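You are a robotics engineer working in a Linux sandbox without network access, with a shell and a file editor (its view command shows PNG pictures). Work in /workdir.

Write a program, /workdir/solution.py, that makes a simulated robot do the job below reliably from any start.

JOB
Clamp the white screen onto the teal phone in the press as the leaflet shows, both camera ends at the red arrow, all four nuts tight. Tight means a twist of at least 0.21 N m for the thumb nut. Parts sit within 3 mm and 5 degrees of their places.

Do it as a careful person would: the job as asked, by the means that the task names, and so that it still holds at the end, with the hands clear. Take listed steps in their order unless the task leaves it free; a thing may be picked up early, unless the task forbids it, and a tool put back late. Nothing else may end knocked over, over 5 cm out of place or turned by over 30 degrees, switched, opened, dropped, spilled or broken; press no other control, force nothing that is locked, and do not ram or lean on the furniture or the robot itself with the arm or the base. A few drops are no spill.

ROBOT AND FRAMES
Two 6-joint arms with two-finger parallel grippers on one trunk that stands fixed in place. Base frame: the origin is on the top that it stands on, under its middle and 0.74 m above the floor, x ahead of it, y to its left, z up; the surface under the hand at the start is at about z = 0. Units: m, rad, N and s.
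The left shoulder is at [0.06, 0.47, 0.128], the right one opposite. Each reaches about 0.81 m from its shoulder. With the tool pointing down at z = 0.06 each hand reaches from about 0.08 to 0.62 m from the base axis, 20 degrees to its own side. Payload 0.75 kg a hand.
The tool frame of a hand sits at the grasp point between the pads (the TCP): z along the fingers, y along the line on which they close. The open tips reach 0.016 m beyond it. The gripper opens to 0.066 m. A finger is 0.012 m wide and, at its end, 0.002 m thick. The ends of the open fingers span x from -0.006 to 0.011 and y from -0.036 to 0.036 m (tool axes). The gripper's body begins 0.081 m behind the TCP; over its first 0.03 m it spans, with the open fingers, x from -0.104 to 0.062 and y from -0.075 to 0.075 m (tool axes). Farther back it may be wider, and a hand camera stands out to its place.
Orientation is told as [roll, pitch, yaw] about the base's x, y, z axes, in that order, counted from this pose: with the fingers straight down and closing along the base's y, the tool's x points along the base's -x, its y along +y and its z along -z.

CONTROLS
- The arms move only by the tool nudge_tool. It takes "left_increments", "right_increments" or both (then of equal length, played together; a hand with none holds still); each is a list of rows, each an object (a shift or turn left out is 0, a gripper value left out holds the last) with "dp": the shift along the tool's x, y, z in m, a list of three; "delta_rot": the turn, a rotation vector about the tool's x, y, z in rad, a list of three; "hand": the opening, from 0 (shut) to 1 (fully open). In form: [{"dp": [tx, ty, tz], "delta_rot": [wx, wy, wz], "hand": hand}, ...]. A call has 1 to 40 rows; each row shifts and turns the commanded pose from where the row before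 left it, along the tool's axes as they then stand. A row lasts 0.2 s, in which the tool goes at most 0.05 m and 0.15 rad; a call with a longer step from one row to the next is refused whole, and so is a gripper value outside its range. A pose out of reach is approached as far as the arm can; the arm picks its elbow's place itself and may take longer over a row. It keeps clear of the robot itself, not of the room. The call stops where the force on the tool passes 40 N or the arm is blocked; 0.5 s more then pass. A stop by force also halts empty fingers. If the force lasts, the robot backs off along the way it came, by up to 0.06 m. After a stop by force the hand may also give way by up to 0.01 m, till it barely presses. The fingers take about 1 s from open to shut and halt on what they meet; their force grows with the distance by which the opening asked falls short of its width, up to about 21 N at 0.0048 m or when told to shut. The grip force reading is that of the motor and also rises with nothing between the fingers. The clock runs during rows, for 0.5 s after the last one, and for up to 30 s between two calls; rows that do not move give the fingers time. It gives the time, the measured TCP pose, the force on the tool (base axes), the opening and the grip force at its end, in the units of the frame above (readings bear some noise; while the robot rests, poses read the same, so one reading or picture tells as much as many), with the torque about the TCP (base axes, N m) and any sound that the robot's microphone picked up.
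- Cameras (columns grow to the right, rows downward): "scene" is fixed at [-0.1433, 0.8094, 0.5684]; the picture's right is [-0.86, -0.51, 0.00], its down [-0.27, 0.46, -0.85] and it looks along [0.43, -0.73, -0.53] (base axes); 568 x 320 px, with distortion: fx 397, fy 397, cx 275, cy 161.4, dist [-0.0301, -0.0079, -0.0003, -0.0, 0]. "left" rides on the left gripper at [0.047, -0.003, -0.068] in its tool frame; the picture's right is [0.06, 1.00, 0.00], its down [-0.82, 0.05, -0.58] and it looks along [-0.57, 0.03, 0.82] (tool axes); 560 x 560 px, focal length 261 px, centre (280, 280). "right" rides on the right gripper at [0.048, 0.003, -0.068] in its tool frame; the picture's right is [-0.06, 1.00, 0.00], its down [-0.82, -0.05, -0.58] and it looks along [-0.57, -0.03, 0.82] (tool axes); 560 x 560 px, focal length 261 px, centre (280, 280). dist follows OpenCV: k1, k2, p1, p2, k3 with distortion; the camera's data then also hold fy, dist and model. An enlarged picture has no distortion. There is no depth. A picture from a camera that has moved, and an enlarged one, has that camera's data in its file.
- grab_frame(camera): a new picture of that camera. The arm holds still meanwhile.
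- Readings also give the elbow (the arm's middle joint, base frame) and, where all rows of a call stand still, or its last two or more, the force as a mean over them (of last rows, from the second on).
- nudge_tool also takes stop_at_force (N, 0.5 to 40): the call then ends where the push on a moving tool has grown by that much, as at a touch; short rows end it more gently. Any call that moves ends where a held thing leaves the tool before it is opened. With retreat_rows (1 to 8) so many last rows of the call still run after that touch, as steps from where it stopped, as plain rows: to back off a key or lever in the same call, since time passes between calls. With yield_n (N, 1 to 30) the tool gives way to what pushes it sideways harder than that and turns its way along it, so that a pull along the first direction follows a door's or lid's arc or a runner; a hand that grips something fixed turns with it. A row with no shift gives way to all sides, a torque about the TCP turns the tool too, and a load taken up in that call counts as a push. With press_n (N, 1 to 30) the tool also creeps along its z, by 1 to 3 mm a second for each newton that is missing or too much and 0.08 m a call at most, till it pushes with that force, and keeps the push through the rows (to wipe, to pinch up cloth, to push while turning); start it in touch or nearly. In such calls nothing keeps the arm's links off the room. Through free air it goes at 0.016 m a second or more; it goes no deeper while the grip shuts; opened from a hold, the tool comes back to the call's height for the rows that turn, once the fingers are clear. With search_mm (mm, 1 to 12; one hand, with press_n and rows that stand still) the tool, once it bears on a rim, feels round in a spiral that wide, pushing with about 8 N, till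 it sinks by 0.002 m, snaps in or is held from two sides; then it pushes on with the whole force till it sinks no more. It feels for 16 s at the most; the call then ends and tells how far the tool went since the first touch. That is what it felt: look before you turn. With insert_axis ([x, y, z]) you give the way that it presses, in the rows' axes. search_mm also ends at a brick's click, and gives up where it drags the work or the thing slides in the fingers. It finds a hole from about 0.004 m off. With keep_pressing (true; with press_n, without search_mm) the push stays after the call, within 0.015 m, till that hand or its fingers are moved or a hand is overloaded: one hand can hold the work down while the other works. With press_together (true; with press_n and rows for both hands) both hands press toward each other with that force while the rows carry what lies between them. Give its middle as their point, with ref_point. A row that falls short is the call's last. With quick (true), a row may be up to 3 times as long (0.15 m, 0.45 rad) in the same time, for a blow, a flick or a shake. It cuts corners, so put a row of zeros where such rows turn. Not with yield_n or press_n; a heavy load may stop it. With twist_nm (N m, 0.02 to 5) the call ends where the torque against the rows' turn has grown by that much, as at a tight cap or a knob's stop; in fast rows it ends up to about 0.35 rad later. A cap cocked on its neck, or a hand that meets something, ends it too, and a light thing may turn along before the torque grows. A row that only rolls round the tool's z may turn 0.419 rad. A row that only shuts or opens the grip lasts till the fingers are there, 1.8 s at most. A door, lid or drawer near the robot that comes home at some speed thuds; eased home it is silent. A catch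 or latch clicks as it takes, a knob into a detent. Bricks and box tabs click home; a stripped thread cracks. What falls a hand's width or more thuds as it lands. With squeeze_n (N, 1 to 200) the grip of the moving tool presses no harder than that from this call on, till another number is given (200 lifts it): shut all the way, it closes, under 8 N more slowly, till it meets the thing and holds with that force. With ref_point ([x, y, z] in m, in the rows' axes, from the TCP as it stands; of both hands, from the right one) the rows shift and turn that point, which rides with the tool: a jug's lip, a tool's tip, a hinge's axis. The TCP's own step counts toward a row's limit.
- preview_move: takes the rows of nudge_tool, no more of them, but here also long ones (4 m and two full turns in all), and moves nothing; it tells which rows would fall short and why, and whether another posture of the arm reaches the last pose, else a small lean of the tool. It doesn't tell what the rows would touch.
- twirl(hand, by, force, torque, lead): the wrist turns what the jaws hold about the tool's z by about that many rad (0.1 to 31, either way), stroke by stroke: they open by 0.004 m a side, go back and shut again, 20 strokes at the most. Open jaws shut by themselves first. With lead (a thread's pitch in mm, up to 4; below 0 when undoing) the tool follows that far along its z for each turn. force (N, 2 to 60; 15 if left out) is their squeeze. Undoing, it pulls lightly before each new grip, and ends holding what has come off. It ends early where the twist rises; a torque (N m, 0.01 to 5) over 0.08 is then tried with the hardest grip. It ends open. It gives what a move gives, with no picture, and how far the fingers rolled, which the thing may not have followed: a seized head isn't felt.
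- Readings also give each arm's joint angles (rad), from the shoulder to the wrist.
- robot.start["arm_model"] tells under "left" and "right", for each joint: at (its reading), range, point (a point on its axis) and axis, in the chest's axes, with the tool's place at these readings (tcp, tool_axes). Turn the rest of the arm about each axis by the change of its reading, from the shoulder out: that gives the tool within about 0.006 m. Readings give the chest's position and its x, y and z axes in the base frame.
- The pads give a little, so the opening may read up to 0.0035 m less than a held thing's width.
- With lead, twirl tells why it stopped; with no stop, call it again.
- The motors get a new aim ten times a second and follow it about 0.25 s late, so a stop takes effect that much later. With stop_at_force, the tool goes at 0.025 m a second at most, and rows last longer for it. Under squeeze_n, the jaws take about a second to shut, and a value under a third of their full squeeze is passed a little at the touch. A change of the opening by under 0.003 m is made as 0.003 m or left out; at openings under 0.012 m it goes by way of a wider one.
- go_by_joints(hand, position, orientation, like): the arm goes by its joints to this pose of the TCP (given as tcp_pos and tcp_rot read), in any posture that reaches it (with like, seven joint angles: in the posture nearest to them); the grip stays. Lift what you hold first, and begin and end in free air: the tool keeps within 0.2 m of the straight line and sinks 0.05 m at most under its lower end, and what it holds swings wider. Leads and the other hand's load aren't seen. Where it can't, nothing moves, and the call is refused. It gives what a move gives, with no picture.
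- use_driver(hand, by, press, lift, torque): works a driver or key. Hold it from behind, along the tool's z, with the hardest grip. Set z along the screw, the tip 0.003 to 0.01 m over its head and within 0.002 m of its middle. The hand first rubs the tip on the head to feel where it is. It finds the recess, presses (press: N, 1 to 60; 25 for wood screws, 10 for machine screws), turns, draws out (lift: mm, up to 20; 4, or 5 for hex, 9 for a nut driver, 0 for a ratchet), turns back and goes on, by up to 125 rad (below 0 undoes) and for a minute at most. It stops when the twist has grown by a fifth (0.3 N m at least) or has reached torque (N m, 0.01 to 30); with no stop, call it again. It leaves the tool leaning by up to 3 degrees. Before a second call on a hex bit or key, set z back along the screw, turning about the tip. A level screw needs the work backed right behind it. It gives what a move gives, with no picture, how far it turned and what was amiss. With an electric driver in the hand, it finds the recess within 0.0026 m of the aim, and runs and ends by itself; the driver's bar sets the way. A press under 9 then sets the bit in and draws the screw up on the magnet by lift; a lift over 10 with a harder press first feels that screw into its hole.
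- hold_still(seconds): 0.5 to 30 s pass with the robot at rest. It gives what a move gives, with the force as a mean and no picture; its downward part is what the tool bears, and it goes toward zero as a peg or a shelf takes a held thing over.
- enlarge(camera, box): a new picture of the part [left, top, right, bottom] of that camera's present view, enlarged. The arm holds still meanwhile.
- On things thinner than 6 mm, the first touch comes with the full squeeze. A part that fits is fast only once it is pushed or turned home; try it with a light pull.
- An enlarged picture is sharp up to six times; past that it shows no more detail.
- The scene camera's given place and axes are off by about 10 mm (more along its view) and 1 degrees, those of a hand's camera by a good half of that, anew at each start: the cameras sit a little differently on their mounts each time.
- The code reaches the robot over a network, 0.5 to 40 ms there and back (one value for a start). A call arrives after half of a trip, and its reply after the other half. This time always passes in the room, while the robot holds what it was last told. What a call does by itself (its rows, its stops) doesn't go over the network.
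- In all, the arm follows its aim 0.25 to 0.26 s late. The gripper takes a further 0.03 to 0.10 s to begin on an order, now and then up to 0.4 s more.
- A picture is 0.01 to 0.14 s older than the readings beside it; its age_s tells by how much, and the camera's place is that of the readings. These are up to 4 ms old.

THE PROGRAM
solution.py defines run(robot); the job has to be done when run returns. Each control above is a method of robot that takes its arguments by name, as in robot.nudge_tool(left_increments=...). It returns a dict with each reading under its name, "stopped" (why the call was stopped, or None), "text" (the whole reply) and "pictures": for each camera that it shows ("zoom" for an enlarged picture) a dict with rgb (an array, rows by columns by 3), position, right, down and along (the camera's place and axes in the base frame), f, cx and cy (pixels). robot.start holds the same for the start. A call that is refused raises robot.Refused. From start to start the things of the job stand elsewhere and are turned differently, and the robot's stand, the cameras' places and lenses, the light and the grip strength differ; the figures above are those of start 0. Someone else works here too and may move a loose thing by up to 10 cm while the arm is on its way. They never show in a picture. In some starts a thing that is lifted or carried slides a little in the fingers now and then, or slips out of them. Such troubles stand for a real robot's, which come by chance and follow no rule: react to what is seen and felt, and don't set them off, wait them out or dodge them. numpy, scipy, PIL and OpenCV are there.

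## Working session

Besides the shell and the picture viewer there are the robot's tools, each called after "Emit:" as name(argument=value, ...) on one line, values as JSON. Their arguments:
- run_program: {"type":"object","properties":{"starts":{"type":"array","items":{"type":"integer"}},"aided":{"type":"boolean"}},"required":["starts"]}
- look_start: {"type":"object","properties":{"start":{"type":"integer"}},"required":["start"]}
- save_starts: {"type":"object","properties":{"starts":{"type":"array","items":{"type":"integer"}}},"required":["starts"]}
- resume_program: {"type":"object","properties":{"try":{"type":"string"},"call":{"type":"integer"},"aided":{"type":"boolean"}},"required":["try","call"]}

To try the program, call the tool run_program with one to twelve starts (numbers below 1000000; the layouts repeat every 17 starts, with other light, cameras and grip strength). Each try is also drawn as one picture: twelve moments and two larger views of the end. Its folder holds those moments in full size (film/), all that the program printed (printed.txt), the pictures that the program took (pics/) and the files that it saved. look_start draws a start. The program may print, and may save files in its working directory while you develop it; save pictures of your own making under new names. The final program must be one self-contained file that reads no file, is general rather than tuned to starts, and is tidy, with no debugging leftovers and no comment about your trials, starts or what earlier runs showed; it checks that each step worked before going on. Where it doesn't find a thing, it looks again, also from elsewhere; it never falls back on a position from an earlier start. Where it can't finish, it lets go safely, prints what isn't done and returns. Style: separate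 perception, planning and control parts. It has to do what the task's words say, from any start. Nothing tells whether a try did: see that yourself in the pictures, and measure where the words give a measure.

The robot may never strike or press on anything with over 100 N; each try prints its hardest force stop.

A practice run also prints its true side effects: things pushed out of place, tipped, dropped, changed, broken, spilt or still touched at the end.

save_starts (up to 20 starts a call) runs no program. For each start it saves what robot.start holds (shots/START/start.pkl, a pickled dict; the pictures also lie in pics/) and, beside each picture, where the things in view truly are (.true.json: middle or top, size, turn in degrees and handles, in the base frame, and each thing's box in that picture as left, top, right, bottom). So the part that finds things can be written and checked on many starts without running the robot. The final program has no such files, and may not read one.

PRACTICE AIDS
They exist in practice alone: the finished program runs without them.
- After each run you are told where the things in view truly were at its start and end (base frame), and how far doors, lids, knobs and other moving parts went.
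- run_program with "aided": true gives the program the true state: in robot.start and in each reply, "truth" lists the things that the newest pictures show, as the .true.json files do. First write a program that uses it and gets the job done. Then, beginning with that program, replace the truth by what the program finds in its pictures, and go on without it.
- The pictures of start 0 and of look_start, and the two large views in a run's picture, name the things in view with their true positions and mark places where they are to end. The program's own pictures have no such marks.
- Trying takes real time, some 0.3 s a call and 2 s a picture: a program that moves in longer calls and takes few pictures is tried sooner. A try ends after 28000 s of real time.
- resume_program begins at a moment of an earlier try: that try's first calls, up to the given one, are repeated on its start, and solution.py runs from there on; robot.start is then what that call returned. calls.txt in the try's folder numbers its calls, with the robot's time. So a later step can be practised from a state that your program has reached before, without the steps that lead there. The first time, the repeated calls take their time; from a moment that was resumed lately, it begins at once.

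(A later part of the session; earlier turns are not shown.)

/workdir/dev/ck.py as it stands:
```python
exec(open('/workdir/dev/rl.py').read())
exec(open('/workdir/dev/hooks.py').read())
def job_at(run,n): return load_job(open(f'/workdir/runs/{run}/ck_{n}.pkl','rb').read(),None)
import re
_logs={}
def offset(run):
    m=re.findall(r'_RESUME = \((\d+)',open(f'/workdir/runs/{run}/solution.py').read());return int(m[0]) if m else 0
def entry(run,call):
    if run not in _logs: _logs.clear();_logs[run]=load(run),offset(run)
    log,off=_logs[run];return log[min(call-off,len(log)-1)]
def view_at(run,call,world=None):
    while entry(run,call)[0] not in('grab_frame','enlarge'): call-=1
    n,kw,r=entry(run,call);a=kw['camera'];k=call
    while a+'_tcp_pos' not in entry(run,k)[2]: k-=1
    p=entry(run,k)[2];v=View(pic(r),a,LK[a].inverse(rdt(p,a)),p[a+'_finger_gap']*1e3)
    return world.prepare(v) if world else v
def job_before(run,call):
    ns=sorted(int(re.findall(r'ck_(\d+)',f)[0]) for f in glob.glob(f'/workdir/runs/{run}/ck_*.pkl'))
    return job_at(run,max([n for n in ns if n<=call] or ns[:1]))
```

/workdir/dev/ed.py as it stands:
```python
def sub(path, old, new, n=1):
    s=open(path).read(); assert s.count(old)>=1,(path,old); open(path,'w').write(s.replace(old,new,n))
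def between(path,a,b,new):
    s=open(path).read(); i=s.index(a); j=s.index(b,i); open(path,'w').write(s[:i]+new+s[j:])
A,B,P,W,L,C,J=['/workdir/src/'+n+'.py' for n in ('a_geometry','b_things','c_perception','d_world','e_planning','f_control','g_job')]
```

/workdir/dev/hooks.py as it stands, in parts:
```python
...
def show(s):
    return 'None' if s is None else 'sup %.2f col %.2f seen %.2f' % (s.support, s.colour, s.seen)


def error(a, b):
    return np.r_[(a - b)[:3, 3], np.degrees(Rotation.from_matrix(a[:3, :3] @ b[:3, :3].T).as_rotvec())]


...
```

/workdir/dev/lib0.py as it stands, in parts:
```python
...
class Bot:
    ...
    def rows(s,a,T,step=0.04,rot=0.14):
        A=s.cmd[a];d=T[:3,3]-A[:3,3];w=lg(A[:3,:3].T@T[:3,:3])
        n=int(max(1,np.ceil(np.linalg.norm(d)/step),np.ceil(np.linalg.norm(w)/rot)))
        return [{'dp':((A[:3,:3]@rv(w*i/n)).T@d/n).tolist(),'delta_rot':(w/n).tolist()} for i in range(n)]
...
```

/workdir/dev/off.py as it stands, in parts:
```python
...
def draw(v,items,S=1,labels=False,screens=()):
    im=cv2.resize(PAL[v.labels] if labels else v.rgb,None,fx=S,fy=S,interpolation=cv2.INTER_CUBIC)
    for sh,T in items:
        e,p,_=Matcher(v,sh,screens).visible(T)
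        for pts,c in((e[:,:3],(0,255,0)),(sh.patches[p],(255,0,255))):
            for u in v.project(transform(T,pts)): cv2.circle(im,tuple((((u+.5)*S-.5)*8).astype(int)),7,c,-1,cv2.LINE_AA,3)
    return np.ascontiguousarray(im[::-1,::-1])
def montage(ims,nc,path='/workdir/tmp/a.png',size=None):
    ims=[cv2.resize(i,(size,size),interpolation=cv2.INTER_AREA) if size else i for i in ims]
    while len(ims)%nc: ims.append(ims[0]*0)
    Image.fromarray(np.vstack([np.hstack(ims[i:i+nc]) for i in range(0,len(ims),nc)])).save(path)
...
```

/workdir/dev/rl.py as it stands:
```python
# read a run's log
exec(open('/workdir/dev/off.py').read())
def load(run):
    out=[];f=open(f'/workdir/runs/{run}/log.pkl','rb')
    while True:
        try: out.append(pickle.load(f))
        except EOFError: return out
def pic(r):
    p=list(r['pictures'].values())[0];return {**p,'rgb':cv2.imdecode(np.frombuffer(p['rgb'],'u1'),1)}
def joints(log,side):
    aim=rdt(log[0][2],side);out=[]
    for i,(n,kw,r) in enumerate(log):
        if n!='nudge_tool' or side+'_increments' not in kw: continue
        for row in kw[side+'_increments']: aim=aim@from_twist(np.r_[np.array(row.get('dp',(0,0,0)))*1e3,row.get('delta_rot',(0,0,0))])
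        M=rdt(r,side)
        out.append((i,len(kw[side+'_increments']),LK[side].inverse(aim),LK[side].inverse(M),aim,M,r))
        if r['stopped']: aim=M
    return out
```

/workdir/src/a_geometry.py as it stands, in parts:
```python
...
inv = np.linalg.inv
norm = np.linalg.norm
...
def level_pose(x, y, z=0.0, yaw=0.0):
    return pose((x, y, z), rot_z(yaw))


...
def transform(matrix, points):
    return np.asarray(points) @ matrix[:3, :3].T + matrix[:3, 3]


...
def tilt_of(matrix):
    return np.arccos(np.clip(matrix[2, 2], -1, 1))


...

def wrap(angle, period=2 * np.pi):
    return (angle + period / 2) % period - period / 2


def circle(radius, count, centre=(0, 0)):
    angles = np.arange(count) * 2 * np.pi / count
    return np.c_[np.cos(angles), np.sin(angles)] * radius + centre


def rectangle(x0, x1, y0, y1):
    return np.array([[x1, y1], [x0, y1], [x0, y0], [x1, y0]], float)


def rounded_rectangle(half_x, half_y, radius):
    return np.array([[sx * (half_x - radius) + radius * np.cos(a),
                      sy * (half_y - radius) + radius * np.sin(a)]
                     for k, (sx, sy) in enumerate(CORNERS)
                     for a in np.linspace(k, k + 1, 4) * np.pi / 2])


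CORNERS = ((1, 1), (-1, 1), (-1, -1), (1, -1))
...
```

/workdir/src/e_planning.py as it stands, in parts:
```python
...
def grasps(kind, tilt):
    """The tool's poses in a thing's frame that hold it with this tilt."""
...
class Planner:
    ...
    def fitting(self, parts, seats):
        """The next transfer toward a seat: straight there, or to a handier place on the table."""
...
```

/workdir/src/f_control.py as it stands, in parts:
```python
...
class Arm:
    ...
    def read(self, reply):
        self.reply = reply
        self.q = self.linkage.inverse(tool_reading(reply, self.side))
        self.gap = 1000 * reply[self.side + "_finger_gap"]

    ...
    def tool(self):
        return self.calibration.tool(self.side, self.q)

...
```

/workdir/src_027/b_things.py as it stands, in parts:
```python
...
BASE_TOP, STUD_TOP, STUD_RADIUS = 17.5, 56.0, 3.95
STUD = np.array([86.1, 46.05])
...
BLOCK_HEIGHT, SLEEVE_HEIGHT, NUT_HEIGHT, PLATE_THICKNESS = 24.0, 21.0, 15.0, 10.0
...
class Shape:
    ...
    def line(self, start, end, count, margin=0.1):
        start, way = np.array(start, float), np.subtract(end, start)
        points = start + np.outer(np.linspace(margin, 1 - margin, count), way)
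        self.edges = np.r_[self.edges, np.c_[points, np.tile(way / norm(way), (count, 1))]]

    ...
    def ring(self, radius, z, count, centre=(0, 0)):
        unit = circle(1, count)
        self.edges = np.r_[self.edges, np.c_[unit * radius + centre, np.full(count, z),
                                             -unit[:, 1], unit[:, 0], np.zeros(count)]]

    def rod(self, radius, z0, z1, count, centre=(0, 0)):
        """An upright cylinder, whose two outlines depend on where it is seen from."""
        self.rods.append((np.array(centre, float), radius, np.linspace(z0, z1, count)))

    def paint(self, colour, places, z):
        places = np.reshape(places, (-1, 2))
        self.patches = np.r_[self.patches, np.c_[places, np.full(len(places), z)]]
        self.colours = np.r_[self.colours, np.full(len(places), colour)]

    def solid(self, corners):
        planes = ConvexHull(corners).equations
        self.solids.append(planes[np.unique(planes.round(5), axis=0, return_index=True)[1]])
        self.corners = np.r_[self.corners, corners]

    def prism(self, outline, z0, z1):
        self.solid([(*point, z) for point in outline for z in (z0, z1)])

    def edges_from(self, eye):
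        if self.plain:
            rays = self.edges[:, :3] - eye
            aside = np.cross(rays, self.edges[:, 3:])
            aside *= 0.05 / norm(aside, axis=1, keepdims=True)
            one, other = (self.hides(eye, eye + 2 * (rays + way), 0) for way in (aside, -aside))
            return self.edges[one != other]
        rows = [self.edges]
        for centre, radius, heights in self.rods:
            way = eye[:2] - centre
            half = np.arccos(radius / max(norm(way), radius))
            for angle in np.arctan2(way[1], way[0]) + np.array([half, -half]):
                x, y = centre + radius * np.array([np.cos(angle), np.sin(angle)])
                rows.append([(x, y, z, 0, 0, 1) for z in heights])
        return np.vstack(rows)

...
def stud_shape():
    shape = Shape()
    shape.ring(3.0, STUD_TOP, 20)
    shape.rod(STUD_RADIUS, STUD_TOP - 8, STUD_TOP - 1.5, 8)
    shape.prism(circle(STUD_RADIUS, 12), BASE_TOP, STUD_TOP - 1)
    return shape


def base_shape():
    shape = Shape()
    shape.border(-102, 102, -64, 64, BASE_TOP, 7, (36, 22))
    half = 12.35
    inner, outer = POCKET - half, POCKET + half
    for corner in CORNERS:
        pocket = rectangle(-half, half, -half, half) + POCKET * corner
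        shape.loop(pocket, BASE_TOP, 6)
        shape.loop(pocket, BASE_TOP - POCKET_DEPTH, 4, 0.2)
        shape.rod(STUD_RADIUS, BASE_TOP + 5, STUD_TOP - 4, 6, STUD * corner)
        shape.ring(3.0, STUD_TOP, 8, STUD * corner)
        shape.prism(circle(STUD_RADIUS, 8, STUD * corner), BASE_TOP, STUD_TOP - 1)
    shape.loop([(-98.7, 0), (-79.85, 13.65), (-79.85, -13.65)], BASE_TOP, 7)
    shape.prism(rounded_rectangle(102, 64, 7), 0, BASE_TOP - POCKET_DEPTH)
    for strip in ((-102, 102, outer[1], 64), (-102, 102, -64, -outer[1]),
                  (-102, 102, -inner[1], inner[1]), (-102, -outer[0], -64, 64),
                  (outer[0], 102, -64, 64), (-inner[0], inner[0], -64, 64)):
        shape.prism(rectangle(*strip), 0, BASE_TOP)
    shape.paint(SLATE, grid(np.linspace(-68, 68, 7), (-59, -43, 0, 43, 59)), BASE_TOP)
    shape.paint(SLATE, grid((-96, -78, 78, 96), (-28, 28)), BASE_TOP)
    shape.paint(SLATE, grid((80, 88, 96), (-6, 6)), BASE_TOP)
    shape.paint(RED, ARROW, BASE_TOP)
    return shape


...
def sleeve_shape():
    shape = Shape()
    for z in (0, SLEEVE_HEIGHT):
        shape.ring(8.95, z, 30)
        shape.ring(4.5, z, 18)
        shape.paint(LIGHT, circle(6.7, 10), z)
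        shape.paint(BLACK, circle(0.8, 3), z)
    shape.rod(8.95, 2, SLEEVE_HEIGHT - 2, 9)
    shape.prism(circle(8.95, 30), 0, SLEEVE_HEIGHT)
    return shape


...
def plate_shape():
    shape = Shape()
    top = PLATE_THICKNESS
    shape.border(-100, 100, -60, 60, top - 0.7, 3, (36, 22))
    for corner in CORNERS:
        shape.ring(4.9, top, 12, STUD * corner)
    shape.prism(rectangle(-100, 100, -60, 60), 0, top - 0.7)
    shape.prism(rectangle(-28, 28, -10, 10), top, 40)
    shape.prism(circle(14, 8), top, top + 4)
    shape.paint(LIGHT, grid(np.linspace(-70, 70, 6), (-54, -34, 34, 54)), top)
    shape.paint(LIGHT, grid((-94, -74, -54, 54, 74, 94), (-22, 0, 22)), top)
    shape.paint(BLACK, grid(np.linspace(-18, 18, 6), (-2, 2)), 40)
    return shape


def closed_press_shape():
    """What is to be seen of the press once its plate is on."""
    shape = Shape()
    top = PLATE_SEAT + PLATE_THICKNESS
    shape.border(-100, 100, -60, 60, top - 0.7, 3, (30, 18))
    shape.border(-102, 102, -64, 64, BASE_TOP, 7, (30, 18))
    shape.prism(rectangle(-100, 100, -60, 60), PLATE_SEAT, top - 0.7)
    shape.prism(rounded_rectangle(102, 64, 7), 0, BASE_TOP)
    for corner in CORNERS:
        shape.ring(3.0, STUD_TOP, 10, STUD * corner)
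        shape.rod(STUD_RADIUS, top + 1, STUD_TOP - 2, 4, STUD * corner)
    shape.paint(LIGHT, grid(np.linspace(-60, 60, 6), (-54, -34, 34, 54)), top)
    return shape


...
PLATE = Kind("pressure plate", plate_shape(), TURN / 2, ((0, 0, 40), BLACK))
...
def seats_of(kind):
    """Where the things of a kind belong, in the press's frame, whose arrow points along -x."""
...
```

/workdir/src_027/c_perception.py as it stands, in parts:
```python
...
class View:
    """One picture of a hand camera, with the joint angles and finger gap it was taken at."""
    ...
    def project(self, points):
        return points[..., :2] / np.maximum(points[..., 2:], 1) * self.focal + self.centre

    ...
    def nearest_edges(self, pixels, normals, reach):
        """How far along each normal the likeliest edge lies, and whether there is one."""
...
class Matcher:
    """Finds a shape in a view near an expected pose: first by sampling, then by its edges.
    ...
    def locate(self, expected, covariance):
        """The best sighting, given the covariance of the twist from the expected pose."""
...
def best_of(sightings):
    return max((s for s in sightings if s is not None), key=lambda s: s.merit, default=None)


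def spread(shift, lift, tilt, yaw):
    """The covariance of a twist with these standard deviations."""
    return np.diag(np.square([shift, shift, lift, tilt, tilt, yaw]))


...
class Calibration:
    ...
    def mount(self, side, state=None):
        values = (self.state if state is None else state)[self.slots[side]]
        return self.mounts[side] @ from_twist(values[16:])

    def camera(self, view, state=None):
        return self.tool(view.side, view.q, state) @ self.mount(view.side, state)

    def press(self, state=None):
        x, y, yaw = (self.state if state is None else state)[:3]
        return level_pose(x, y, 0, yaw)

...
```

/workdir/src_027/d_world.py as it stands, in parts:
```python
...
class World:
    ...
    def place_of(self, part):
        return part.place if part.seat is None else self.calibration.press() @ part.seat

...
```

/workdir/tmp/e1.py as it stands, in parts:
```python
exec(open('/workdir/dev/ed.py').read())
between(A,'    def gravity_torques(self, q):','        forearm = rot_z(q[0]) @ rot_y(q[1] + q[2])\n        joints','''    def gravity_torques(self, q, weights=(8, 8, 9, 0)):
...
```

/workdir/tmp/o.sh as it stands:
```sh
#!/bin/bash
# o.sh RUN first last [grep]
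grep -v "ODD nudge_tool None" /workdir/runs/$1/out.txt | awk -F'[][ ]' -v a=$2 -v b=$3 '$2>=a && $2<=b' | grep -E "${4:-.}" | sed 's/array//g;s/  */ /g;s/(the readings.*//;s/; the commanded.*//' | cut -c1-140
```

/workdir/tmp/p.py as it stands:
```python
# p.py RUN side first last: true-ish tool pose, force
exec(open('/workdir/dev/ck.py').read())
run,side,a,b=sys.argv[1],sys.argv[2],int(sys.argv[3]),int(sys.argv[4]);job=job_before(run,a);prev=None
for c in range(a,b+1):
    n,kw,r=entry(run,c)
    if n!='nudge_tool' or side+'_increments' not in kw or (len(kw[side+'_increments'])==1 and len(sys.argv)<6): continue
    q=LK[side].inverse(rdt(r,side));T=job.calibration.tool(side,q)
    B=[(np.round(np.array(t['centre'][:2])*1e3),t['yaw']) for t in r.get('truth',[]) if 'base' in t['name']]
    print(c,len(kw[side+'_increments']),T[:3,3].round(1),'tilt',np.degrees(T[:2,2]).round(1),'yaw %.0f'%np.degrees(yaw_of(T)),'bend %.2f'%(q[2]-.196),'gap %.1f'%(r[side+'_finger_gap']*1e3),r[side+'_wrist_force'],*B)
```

```bash
cd /workdir; ls runs/028_start12 | head -20; tmp/o.sh 028_start12 0 2000 "PLAN|TROUBLE|ODD|arrived|above|try|in |down|started|TWIST|RESULT|stud|end|rror" | tail -80
```

```text
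calls.txt
ck_1077.pkl
ck_640.pkl
ck_755.pkl
ck_941.pkl
ck_961.pkl
film
film.png
log.pkl
out.txt
pics
printed.txt
solution.py
[525 0s] PLAN pressure plate right cost 1.28 tilt 24 seat [349.04 43.47]
[544 699s] TROUBLE the pressure plate is not as it should be in the fingers
[555 714s] PLAN pressure plate right cost 1.41 tilt 24 seat [349.43 44.05]
[573 738s] TROUBLE the pressure plate is not as it should be in the fingers
[584 751s] PLAN pressure plate right cost 1.46 tilt 24 seat [349.22 44.36]
[601 775s] TROUBLE the pressure plate is not as it should be in the fingers
[612 788s] PLAN pressure plate right cost 1.49 tilt 24 seat [349.4 44.03]
[628 816s] arrived [ 1.6 0.69 -11.76 -1.3 -0.2 -0.15] bend 0.84
[632 819s] above [-0.31 0.44 18.26 -0.13 0.4 -0.08]
[633 820s] try [ 0.82 -0.13 2.43 -0.36 0.24 0.04]
[633 820s] in [ 0.82 -0.13 2.43 -0.36 0.24 0.04]
[634 821s] down [ 0.96 0.77 1.63 0.26 -0. -0.07]
[640 829s] RESULT pressure plate sup 0.94 col 1.00 seen 0.77 [ 0.88 -0.56 -0.1 0.2 0.03 0.06]
[640 829s] PLAN thumb nut right cost 0.02 tilt 0 seat [301.89 -41.09]
[653 852s] arrived [ 0.71 0.15 -2.41 -0.82 -0.27 0.51] bend 1.15
[659 855s] stud [-1.19 0.53 0.24 -0.01 -0.06 -0.01]
[661 858s] above [ 0.41 -0.48 10.37 0.07 -0.06 -0.06]
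[662 859s] down [ 0.23 -0.44 6.58 0.4 -0.06 -0.13]
[666 864s] started 5.87 [(([227., -38., 8.]), 73.0, 0, [0.0, 0.015])]
[750 978s] TWIST 0.41
[755 984s] PLAN thumb nut left cost 0.31 tilt 0 seat [397.22 128.99]
[770 1015s] arrived [-0.89 0.73 8.78 -1.15 -0.36 -0.01] bend 1.23
[776 1018s] stud [-0.05 -0.34 0.72 -0.07 -0.01 0.02]
[778 1021s] above [-0.05 0.17 7.7 0.27 0.46 -0.27]
[778 1021s] TROUBLE the nut sits askew in the fingers
[787 1033s] PLAN thumb nut left cost 0.02 tilt 0 seat [396.35 130.1 ]
[790 1042s] PLAN thumb nut right cost 0.54 tilt 0 seat [394.29 -42.09]
[805 1072s] arrived [-1.71 -0.07 -3.94 -0.52 0.49 0.15] bend 0.81
[811 1075s] stud [-1.4 -0.39 -1.44 0.07 0.34 -0.02]
[813 1078s] above [ 0.26 -0.31 8.36 0.03 0.13 -0.15]
[813 1078s] TROUBLE the nut sits askew in the fingers
[822 1091s] PLAN thumb nut right cost 0.48 tilt 0 seat [393.5 -43.05]
[836 1118s] arrived [-0.22 -0.49 -4.32 -0.54 0.45 0.24] bend 0.81
[842 1120s] stud [-0.12 -0.05 -0.2 0.23 -0.62 -0.05]
[844 1123s] above [-0.09 -0. 7.16 0.05 -0. -0.12]
[845 1124s] down [ 0.02 -0.09 7.05 0.25 -0.17 0.1 ]
[849 1130s] started 5.74 [(([303., 211., 14.]), -111.0, 46, [-0.003, 0.032])]
[936 1239s] TWIST 0.42
[941 1245s] PLAN thumb nut right cost 0.02 tilt 0 table [200. 0.]
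[961 1272s] PLAN thumb nut left cost 0.02 tilt 0 seat [396.78 128.29]
[976 1304s] arrived [-0.93 -0.66 7.86 -1.36 -0.38 0.05] bend 1.24
[982 1306s] stud [-0.24 1.02 0.7 0.04 -0.21 -0.14]
[984 1309s] above [ 0.44 -0.52 6.7 0.4 0.71 0.25]
[985 1310s] down [ 0.35 -0.59 6.45 -0.41 -0.39 0.04]
[989 1316s] started 6.02 [(([303., 211., 14.]), -111.0, 46, [-0.003, 0.032])]
[1072 1431s] TWIST 0.43
[1091 1464s] PLAN thumb nut left cost 0.02 tilt 0 seat [304.19 129.48]
[1165 1591s] PLAN thumb nut left cost 1.73 tilt 30 table [300. 260.]
[1166 1603s] TROUBLE the left arm has no clear way
[1168 1605s] PLAN thumb nut left cost 2.23 tilt 18 table [300. 260.]
[1168 1605s] TROUBLE the left arm has no clear way
[1170 1612s] PLAN thumb nut left cost 2.40 tilt 30 table [300. 260.]
[1170 1612s] TROUBLE the left arm has no clear way
[1172 1619s] PLAN thumb nut left cost 2.56 tilt 24 table [200. 60.]
[1172 1619s] TROUBLE the left arm has no clear way
[1174 1626s] PLAN thumb nut right cost 2.65 tilt 30 table [200. 60.]
[1175 1633s] TROUBLE the right arm has no clear way
[1177 1635s] PLAN thumb nut left cost 2.94 tilt 18 table [300. 260.]
[1178 1641s] TROUBLE the left arm has no clear way
[1178 1641s] end; real 1253 s, cpu 94 s
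```

```bash
cd /workdir; tmp/o.sh 028_start12 525 632 | head -40; tmp/o.sh 028_start12 755 850; tmp/o.sh 028_start12 1077 1180; cat tmp/v.py; python tmp/p.py 028_start12 right 526 556
```

```text
[525 0s] PLAN pressure plate right cost 1.28 tilt 24 seat [349.04 43.47]
[529 682s] press [-0. 0.01 -0.04 -0.08 0.03 0. ]
[538 694s] take pressure plate at [ 461.37 -221.81 0.63] err [ 0.56 0.16 -0.23 0.03 0.09 0.12]
[544 699s] TROUBLE the pressure plate is not as it should be in the fingers
[555 714s] PLAN pressure plate right cost 1.41 tilt 24 seat [349.43 44.05]
[558 719s] press [-0.02 0.01 -0.06 -0.07 0.03 0. ]
[567 732s] take pressure plate at [ 338.22 -360.23 1.17] err [ 0.15 -0.53 0.07 -0.26 -0.07 0.08]
[573 738s] TROUBLE the pressure plate is not as it should be in the fingers
[584 751s] PLAN pressure plate right cost 1.46 tilt 24 seat [349.22 44.36]
[587 756s] press [-0.01 -0.02 0.02 -0.08 0.01 -0. ]
[595 769s] take pressure plate at [ 300.74 -399.89 1.28] err [ 0.17 -0.11 -0.17 0.34 -0.24 -0.19]
[601 775s] TROUBLE the pressure plate is not as it should be in the fingers
[612 788s] PLAN pressure plate right cost 1.49 tilt 24 seat [349.4 44.03]
[615 793s] press [-0.01 0. -0.01 -0.07 0.02 0. ]
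[623 806s] take pressure plate at [ 300.32 -419.82 1.2 ] err [ 0.45 0.45 0.46 0.22 -0.25 0.25]
[627 811s] hold [ 1.65 -0.02 6.17 0.25 -0.65 -0.11] gap 19.7 SLID
[628 816s] arrived [ 1.6 0.69 -11.76 -1.3 -0.2 -0.15] bend 0.84
[630 816s] hold [-0.11 -0.08 -0.24 -0.17 -0.22 -0.1 ] gap 19.7 
[630 816s] ready [ 2.07 0.94 36.8 -0.96 -0.08 0.01] room 22.51
[632 819s] above [-0.31 0.44 18.26 -0.13 0.4 -0.08]
[755 984s] check press [ 1.01 0.43 0. 0. 0. -0.22] [(([350., 43., 28.]), -91.0, 0, [0.0, 0.056])]
[755 984s] checkpoint
[755 984s] PLAN thumb nut left cost 0.31 tilt 0 seat [397.22 128.99]
[765 1003s] take thumb nut at [226.07 -37.05 -0.17] err [-0.98 0.77 -3.09 0.46 0.23 -0.13]
[769 1007s] hold [-0.82 -0.07 -0.29 -0.06 0.56 9.58] gap 25.0 
[770 1015s] arrived [-0.89 0.73 8.78 -1.15 -0.36 -0.01] bend 1.23
[772 1016s] hold [ 0.57 0.04 0.88 0.11 4.08 -1.59] gap 25.0 
[774 1017s] press [-0.45 0.79 -0.32 0.07 0.01 -0.02]
[776 1018s] stud [-0.05 -0.34 0.72 -0.07 -0.01 0.02]
[776 1018s] ready [-3.67 14.58 32.26 -5.14 -1.35 1.5 ] room 1.46
[778 1021s] above [-0.05 0.17 7.7 0.27 0.46 -0.27]
[778 1021s] TROUBLE the nut sits askew in the fingers
[782 1025s] hold [ 0.06 0. 0.01 -0.01 0.09 0.03] gap 25.0 
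[787 1033s] PLAN thumb nut left cost 0.02 tilt 0 seat [396.35 130.1 ]
[790 1042s] PLAN thumb nut right cost 0.54 tilt 0 seat [394.29 -42.09]
[800 1060s] take thumb nut at [228.29 -90.45 0.24] err [-0.68 -1.72 -1.04 -0.3 0.25 -0.07]
[804 1065s] hold [-1.46 -0.19 -0.86 0.35 -0.19 -5.15] gap 25.0 
[805 1072s] arrived [-1.71 -0.07 -3.94 -0.52 0.49 0.15] bend 0.81
[807 1073s] hold [-0.03 0.06 0.04 -0.25 -0. -0.17] gap 25.0 
[809 1074s] press [ 0.03 -0.76 0.99 -0.07 -0.34 0.02]
[811 1075s] stud [-1.4 -0.39 -1.44 0.07 0.34 -0.02]
[811 1075s] ready [-13.04 -4.14 21.33 -0.77 0.55 0.39] room 1.88
[813 1078s] above [ 0.26 -0.31 8.36 0.03 0.13 -0.15]
[813 1078s] TROUBLE the nut sits askew in the fingers
[817 1083s] hold [ 0.02 -0.05 -0. 0.16 -0.05 0.08] gap 25.0 
[822 1091s] PLAN thumb nut right cost 0.48 tilt 0 seat [393.5 -43.05]
[831 1107s] take thumb nut at [ 300.51 -159.15 0.4 ] err [-0.52 -0.79 -1.43 -0.1 -0.09 0.06]
[835 1111s] hold [-1.59 -0.08 0.01 0.47 0.01 7.36] gap 25.0 
[836 1118s] arrived [-0.22 -0.49 -4.32 -0.54 0.45 0.24] bend 0.81
[838 1119s] hold [-0.03 0.02 0.01 -0.06 -0.02 0.06] gap 25.0 
[840 1120s] press [-0.98 -0.85 -0.23 -0.23 0.62 0.05]
[842 1120s] stud [-0.12 -0.05 -0.2 0.23 -0.62 -0.05]
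[842 1120s] ready [-12.29 -5.52 21.28 -0.59 0.18 0.13] room 2.3
[844 1123s] above [-0.09 -0. 7.16 0.05 -0. -0.12]
[845 1124s] down [ 0.02 -0.09 7.05 0.25 -0.17 0.1 ]
[849 1130s] hold [ 1.05 -0.02 2.02 -0.01 0.73 0.05] gap 25.0 SLID
[849 1130s] started 5.74 [(([303., 211., 14.]), -111.0, 46, [-0.003, 0.032])]
[1077 1437s] check press [ 0.15 -0.82 0. 0. 0. 0.04] [(([350., 42., 28.]), -91.0, 0, [0.0, 0.056])]
[1077 1437s] checkpoint
[1091 1464s] PLAN thumb nut left cost 0.02 tilt 0 seat [304.19 129.48]
[1165 1591s] PLAN thumb nut left cost 1.73 tilt 30 table [300. 260.]
[1166 1603s] TROUBLE the left arm has no clear way
[1168 1605s] PLAN thumb nut left cost 2.23 tilt 18 table [300. 260.]
[1168 1605s] TROUBLE the left arm has no clear way
[1170 1612s] PLAN thumb nut left cost 2.40 tilt 30 table [300. 260.]
[1170 1612s] TROUBLE the left arm has no clear way
[1172 1619s] PLAN thumb nut left cost 2.56 tilt 24 table [200. 60.]
[1172 1619s] TROUBLE the left arm has no clear way
[1174 1626s] PLAN thumb nut right cost 2.65 tilt 30 table [200. 60.]
[1175 1633s] TROUBLE the right arm has no clear way
[1177 1635s] PLAN thumb nut left cost 2.94 tilt 18 table [300. 260.]
[1178 1641s] TROUBLE the left arm has no clear way
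[1178 1641s] Traceback (most recent call last):
[1178 1641s] end; real 1253 s, cpu 94 s
# v.py RUN ncols size idx...   (idx = call number as in out.txt; shows the last picture at or before it)
exec(open('/workdir/dev/rl.py').read())
import re
run=sys.argv[1];log=load(run);off=int(re.findall(r'\[(\d+) ',open(f'/workdir/runs/{run}/out.txt').readline())[0]) if '_RESUME = (' in open(f'/workdir/runs/{run}/solution.py').read() else 0
if off: off=int(re.findall(r'_RESUME = \((\d+)',open(f'/workdir/runs/{run}/solution.py').read())[0])
S=int(sys.argv[3]);ims=[]
for a in sys.argv[4:]:
    i=min(int(a)-off,len(log)-1)
    while not log[i][2]['pictures']: i-=1
    im=cv2.resize(np.ascontiguousarray(pic(log[i][2])['rgb'][::-1,::-1]),(S,S),interpolation=cv2.INTER_AREA);im=(255*(im/255)**.8).astype('u1')
    cv2.putText(im,str(i+off),(5,25),0,0.8,(255,0,0),2);ims.append(im)
montage(ims,int(sys.argv[2]))
527 21 [347.   41.1 103.4] tilt [ 0.2 21.6] yaw -91 bend 0.90 gap 65.3 [-9.4, -16.4, -1.4] (array([350.,  43.]), -91.0)
530 12 [ 461.8 -224.3  117.5] tilt [ 1.3 23.6] yaw -94 bend 1.41 gap 65.3 [14.3, 7.1, -0.8] (array([350.,  43.]), -91.0)
533 7 [ 459.4 -223.7   65.9] tilt [ 1.4 23.4] yaw -94 bend 1.50 gap 65.3 [3.5, 0.3, 5.7] (array([350.,  43.]), -91.0)
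536 2 [ 459.2 -223.7   64.8] tilt [ 1.3 23.4] yaw -94 bend 1.50 gap 40.3 [0.8, -1.1, 4.7] (array([350.,  43.]), -91.0)
537 2 [ 461.7 -223.1   62.3] tilt [ 1.3 23.2] yaw -94 bend 1.49 gap 40.3 [-11.6, -5.4, 0.2] (array([350.,  43.]), -91.0)
538 7 [ 461.9 -223.2   34.1] tilt [ 1.5 23.3] yaw -94 bend 1.53 gap 40.3 [2.4, 0.8, 4.8] (array([350.,  43.]), -91.0)
539 2 [ 461.6 -223.1   33.2] tilt [ 1.6 23.3] yaw -94 bend 1.53 gap 19.7 [1.4, 0.1, 8.6] (array([350.,  43.]), -91.0)
540 10 [ 463.4 -222.5  118.4] tilt [ 1.5 23.5] yaw -94 bend 1.40 gap 19.7 [0.2, 0.9, -15.7] (array([350.,  43.]), -91.0)
545 2 [ 464.8 -222.1  129.3] tilt [ 1.5 23.5] yaw -94 bend 1.37 gap 19.7 [0.7, 0.9, -15.3] (array([350.,  43.]), -91.0)
546 10 [ 342.4 -362.4  121. ] tilt [ 2.  23.7] yaw -94 bend 2.01 gap 19.7 [13.2, 1.9, -6.5] (array([350.,  43.]), -91.0)
551 9 [ 339.2 -360.    46.6] tilt [ 1.7 23.4] yaw -93 bend 2.14 gap 19.7 [1.3, 0.2, 1.2] (array([350.,  43.]), -91.0)
552 5 [ 338.9 -361.7   34.2] tilt [ 1.5 23.4] yaw -94 bend 2.16 gap 19.7 [-0.2, -0.4, 1.7] (array([350.,  43.]), -91.0)
553 2 [ 338.4 -361.8   34.1] tilt [ 1.5 23.3] yaw -94 bend 2.16 gap 19.7 [8.7, 1.1, -2.4] (array([350.,  43.]), -91.0)
554 2 [ 338.1 -362.    33.8] tilt [ 1.4 23. ] yaw -94 bend 2.16 gap 27.7 [-1.5, -1.1, -0.4] (array([350.,  43.]), -91.0)
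555 10 [ 336.6 -365.2  121.7] tilt [ 1.4 22.7] yaw -95 bend 2.02 gap 27.7 [1.1, 0.6, -8.8] (array([350.,  43.]), -91.0)
556 17 [351.8  42.1 107.8] tilt [ 0.6 22.2] yaw -91 bend 0.88 gap 65.7 [-9.9, -16.1, -2.4] (array([350.,  43.]), -91.0)
```

```bash
cd /workdir; python tmp/v.py 028_start12 3 420 542 544 571 573 626 630
```

```text
(no output)
```

View /workdir/tmp/a.png

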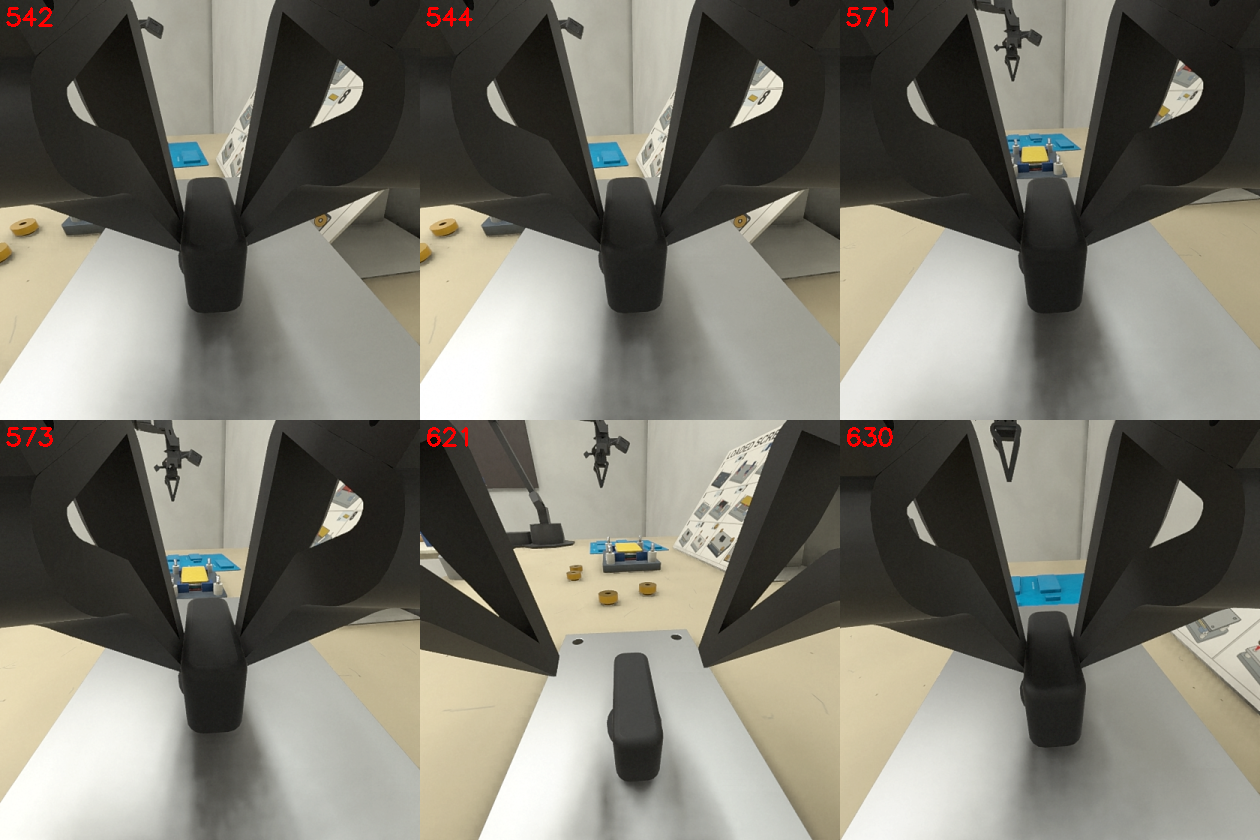

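```bash
cd /workdir; cat > tmp/h1.py <<'E'
exec(open('/workdir/dev/ck.py').read())
out=[]
for run,calls in (('028_start12',[532,535,561,564,593,621,639]),('027_start0',[522,525]),('027_start13',[553,556,559,584]),('027_start16',[540,543,546]),('027_start4',[545,550,555])):
    for c in calls:
        job=job_before(run,c);w=job.world;v=view_at(run,c,w);cam=job.calibration.camera(v)
        part=[p for p in w.parts if p.kind is PLATE][0]
        pl=[w.place_of(part),job.calibration.press()@seats_of(PLATE)[0]]+([level_pose(338.2,-360.2,0,np.radians(-94)),level_pose(300.5,-410,0,np.radians(-94))] if '028' in run else [])
        m=Matcher(v,PLATE.shape);s=best_of(m.locate(inv(cam)@p,spread(6,2,.012,.04)) for p in pl)
        print(run,c,show(s))
        if s and s.support>.8 and s.seen>.3: v.levels=[];out.append((v,s.place))
pickle.dump([(v.__dict__,p) for v,p in out],open('/workdir/tmp/plates.pkl','wb'))
ims=[]
for v,p in out:
    u=v.project(transform(p,[(0,0,25)]))[0];h=int(45*v.focal/transform(p,[(0,0,25)])[0,2])
    im=cv2.getRectSubPix(v.rgb,(2*h,2*h),tuple(u));ims.append((255*(cv2.resize(im,(300,300),interpolation=cv2.INTER_CUBIC)[::-1,::-1]/255)**.55).astype('u1'))
montage(ims,4)
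E
python tmp/h1.py
```

```text
028_start12 532 sup 0.49 col 0.00 seen 0.54
028_start12 535 sup 0.53 col 0.06 seen 0.58
028_start12 561 sup 0.96 col 1.00 seen 0.57
028_start12 564 sup 0.89 col 1.00 seen 0.53
028_start12 593 sup 0.89 col 1.00 seen 0.53
028_start12 621 sup 0.89 col 1.00 seen 0.53
028_start12 639 sup 0.10 col 0.87 seen 0.30
027_start0 522 sup 0.95 col 1.00 seen 0.59
027_start0 525 sup 0.92 col 1.00 seen 0.53
027_start13 553 sup 0.41 col 0.07 seen 0.59
027_start13 556 sup 0.95 col 1.00 seen 0.63
027_start13 559 sup 0.89 col 1.00 seen 0.56
027_start13 584 sup 0.53 col 0.65 seen 0.27
027_start16 540 sup 0.87 col 1.00 seen 0.57
027_start16 543 sup 0.43 col 0.24 seen 0.48
027_start16 546 sup 0.52 col 0.65 seen 0.28
027_start4 545 sup 0.67 col 0.95 seen 0.31
027_start4 550 sup 0.53 col 1.00 seen 0.10
027_start4 555 sup 0.53 col 1.00 seen 0.10
```

View /workdir/tmp/a.png

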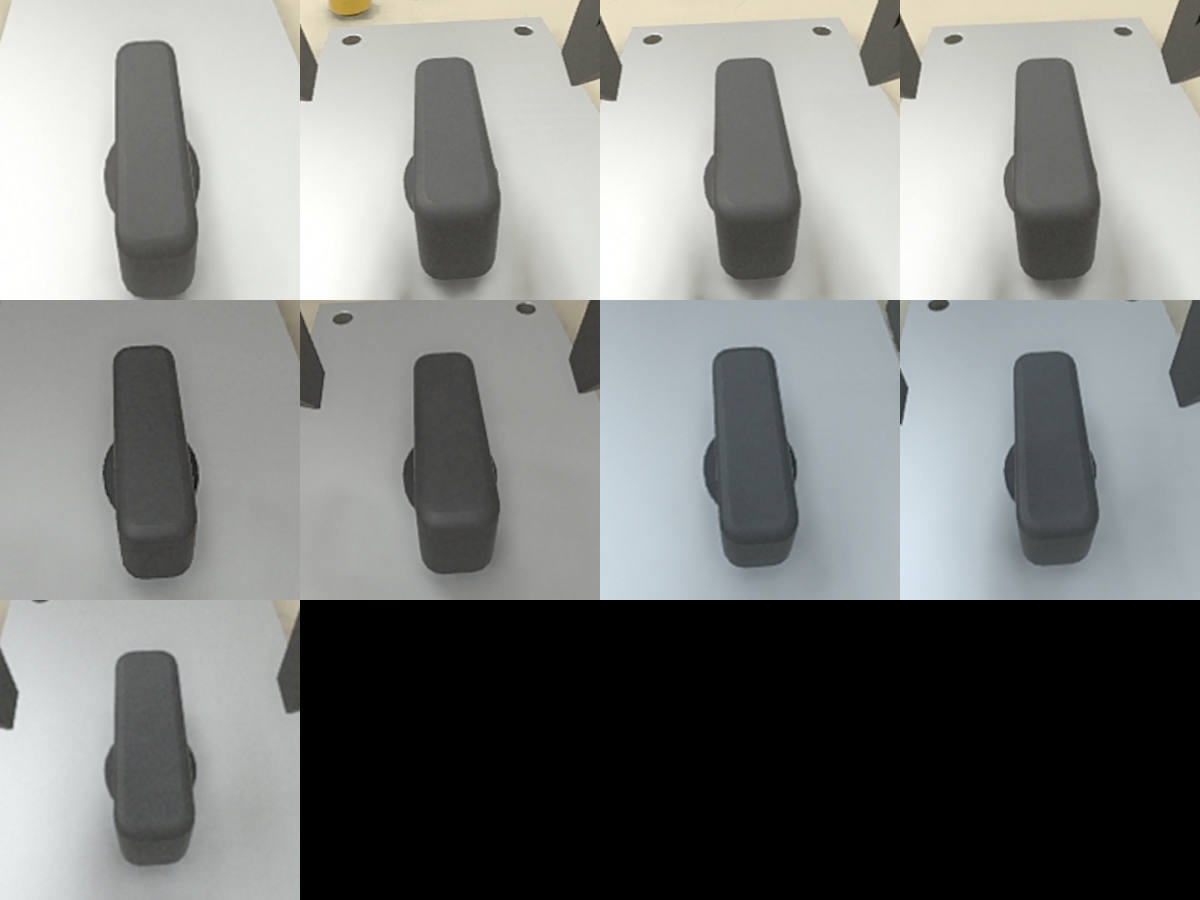

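```bash
cd /workdir; cat > tmp/e2.py <<'E'
exec(open('/workdir/dev/ed.py').read())
between(B,'    def rod(self, radius','    def paint(','''    def rod(self, radius, start, end, count):
        """A cylinder, whose two outlines depend on where it is seen from."""
        self.rods.append((radius, np.linspace(start, end, count), unit(np.subtract(end, start))))

''')
between(B,'        for centre, radius, heights in self.rods:','        return np.vstack(rows)','''        for radius, axis, along in self.rods:
            aside = np.cross(along, eye - axis[0])
            half = np.arccos(radius / max(norm(aside), radius))
            for way in (1, -1):
                out = np.cos(half) * np.cross(unit(aside), along) + way * np.sin(half) * unit(aside)
                rows.append(np.c_[axis + radius * out, np.tile(along, (len(axis), 1))])
''')
sub(B,'np.tile(way / norm(way), (count, 1))','np.tile(unit(way), (count, 1))')
sub(B,'''        unit = circle(1, count)
        self.edges = np.r_[self.edges, np.c_[unit * radius + centre, np.full(count, z),
                                             -unit[:, 1], unit[:, 0], np.zeros(count)]]''','''        out = circle(1, count)
        self.edges = np.r_[self.edges, np.c_[out * radius + centre, np.full(count, z),
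                                             -out[:, 1], out[:, 0], np.zeros(count)]]''')
sub(B,'shape.rod(STUD_RADIUS, STUD_TOP - 8, STUD_TOP - 1.5, 8)','shape.rod(STUD_RADIUS, (0, 0, STUD_TOP - 8), (0, 0, STUD_TOP - 1.5), 8)')
sub(B,'shape.rod(STUD_RADIUS, BASE_TOP + 5, STUD_TOP - 4, 6, STUD * corner)','shape.rod(STUD_RADIUS, (*STUD * corner, BASE_TOP + 5), (*STUD * corner, STUD_TOP - 4), 6)')
sub(B,'shape.rod(8.95, 2, SLEEVE_HEIGHT - 2, 9)','shape.rod(8.95, (0, 0, 2), (0, 0, SLEEVE_HEIGHT - 2), 9)')
sub(B,'shape.rod(STUD_RADIUS, top + 1, STUD_TOP - 2, 4, STUD * corner)','shape.rod(STUD_RADIUS, (*STUD * corner, top + 1), (*STUD * corner, STUD_TOP - 2), 4)')
sub(A,'def wrap(','''def unit(vector):
    return vector / max(norm(vector), 1e-9)


def wrap(''')
E
python tmp/e2.py; cat > tmp/h2.py <<'E'
exec(open('/workdir/dev/ck.py').read())
from scipy.optimize import least_squares
D=[]
for d,p in pickle.load(open('/workdir/tmp/plates.pkl','rb')):
    v=View.__new__(View);v.__dict__=d;D.append((v,p))
def pts(x):
    a,b,z0,z1,R,r1,r0=x;out=[]
    for t in np.linspace(0,np.pi/2,7):
        for r,z in ((r1,z1-r1+r1*np.sin(t)),(r0,z0+r0-r0*np.sin(t))):
            i=r*(1-np.cos(t))
            out+=[(sx*(a-R+(R-i)*np.cos(u)),sy*(b-R+(R-i)*np.sin(u)),z) for sx,sy in CORNERS for u in np.linspace(0,np.pi/2,7)]
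    return np.array(out)
x=np.array([28,10,20,40,5,3,1.5])
for it,reach in enumerate((9,6,4,3,2)):
    obs=[]
    for v,p in D:
        u=v.project(transform(p,pts(x)));h=u[ConvexHull(u).vertices];h=np.r_[h,h[:1]]
        s=np.r_[0,np.cumsum(norm(np.diff(h,axis=0),axis=1))];t=np.linspace(0,s[-1],120,endpoint=False)
        f=lambda t:np.c_[np.interp(t%s[-1],s,h[:,0]),np.interp(t%s[-1],s,h[:,1])]
        P=f(t);T=f(t+.3)-f(t-.3);T/=norm(T,axis=1,keepdims=True);N=np.c_[T[:,1],-T[:,0]]
        o,ok=v.nearest_edges(P,N,reach);obs.append(((P+o[:,None]*N)[ok],N[ok]))
    def res(x): return np.concatenate([(v.project(transform(p,pts(x)))@N.T).max(0)-(Q*N).sum(1) for (v,p),(Q,N) in zip(D,obs)])
    r=least_squares(res,x,loss='cauchy',f_scale=.5);x=r.x;print(x,np.median(abs(r.fun)),np.mean(abs(r.fun)<.7))
E
python tmp/h2.py
```

```text
[28.88 10.01 17.16 39.04  7.31  3.17 -0.  ] 0.2777051639713761 0.7160611854684512
[28.09  9.97  6.94 39.81  6.28  3.54  6.74] 0.16876375301109192 0.7759259259259259
[27.99  9.96  9.89 39.87  6.16  3.5   2.92] 0.15219465504303287 0.7981481481481482
[27.99  9.96 10.05 39.87  6.14  3.49  2.72] 0.14480812864474046 0.8016682113067656
[27.99  9.96 10.04 39.87  6.14  3.49  2.71] 0.14023393432873377 0.825381679389313
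```

```bash
cd /workdir; cat > tmp/e3.py <<'E'
exec(open('/workdir/dev/ed.py').read())
sub(B,'''    shape.prism(rectangle(-28, 28, -10, 10), top, 40)
''','''    shape.solid([(*point, z) for z, inset in ((top, 1), (13, 0), (36.6, 0), (39, 1), (40, 3.3))
                 for point in rounded_rectangle(28 - inset, 10 - inset, 6 - inset)])
    for (sx, sy), z in zip(CORNERS, (13.2, 13.2, 36.6, 36.6)):
        shape.rod(6, (22 * sx, 4 * sy, 16), (22 * sx, 4 * sy, 34), 4)
        shape.rod(3.3, (24.7 * sx, -4, z), (24.7 * sx, 4, z), 8)
        shape.rod(3.3, (-21, 6.7 * sx, z), (21, 6.7 * sx, z), 6)
''')
E
python tmp/e3.py; cat > tmp/h3.py <<'E'
exec(open('/workdir/dev/ck.py').read())
ims=[]
for run,c in (('028_start12',542),('028_start12',571),('028_start12',599),('028_start12',627),('028_start12',630),('027_start0',531),('027_start13',563),('027_start16',550),('027_start4',535)):
    job=job_before(run,c);w=job.world;v=view_at(run,c,w)
    part=[p for p in w.parts if p.kind is PLATE][0];pl=job.planner.fitting([part],seats_of(PLATE))
    tilt=np.pi-tilt_of(job.calibration.tool(v.side,v.q));g=next(grasps(PLATE,tilt));part.hold=inv(g);h=part.hold
    m=Matcher(v,PLATE.shape);mount=job.calibration.mount(v.side)
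    s=m.locate(inv(mount)@h,spread(4,5,.12,.04));print(run,c,show(s),s and error(mount@s.place,h),s and np.sqrt(np.diag(inv(s.information)))*[1,1,1,57,57,57])
    if s: ims.append(draw(v,[(PLATE.shape,s.place)]))
montage(ims,3,size=450)
E
python tmp/h3.py
```

```text
028_start12 542 sup 0.90 col 1.00 seen 0.30 [-0.37 -0.06 -0.83  0.15  0.01  0.12] [0.04 0.03 0.03 0.04 0.06 0.08]
028_start12 571 sup 0.91 col 1.00 seen 0.30 [-0.42  0.07 -0.47 -0.15 -0.19  0.52] [0.04 0.03 0.03 0.04 0.05 0.07]
028_start12 599 sup 0.98 col 1.00 seen 0.30 [-0.49  0.03 -0.68 -0.23 -0.32  0.01] [0.04 0.03 0.03 0.04 0.05 0.07]
028_start12 627 sup 0.97 col 1.00 seen 0.35 [ 3.27 -0.05  5.96  0.08 -0.11  0.24] [0.04 0.03 0.03 0.04 0.04 0.07]
028_start12 630 sup 0.87 col 1.00 seen 0.35 [3.69 0.02 5.54 0.1  0.82 0.07] [0.04 0.03 0.03 0.04 0.04 0.07]
027_start0 531 sup 0.94 col 0.97 seen 0.33 [ 0.48 -0.04  0.03  0.27  0.32  0.15] [0.04 0.03 0.04 0.05 0.05 0.08]
027_start13 563 sup 0.43 col 0.71 seen 0.62 [ 2.11 -7.07 10.32 14.23  2.84 -3.34] [0.13 0.1  0.22 0.14 0.1  0.09]
027_start16 550 sup 0.93 col 1.00 seen 0.35 [-0.41 -0.05 -0.75  0.13 -0.55  0.1 ] [0.04 0.03 0.04 0.05 0.04 0.07]
027_start4 535 sup 0.48 col 0.00 seen 0.10 [-8.58  2.13 -0.41 -3.78  4.23 -1.71] [0.23 0.17 0.11 0.24 0.52 0.27]
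```

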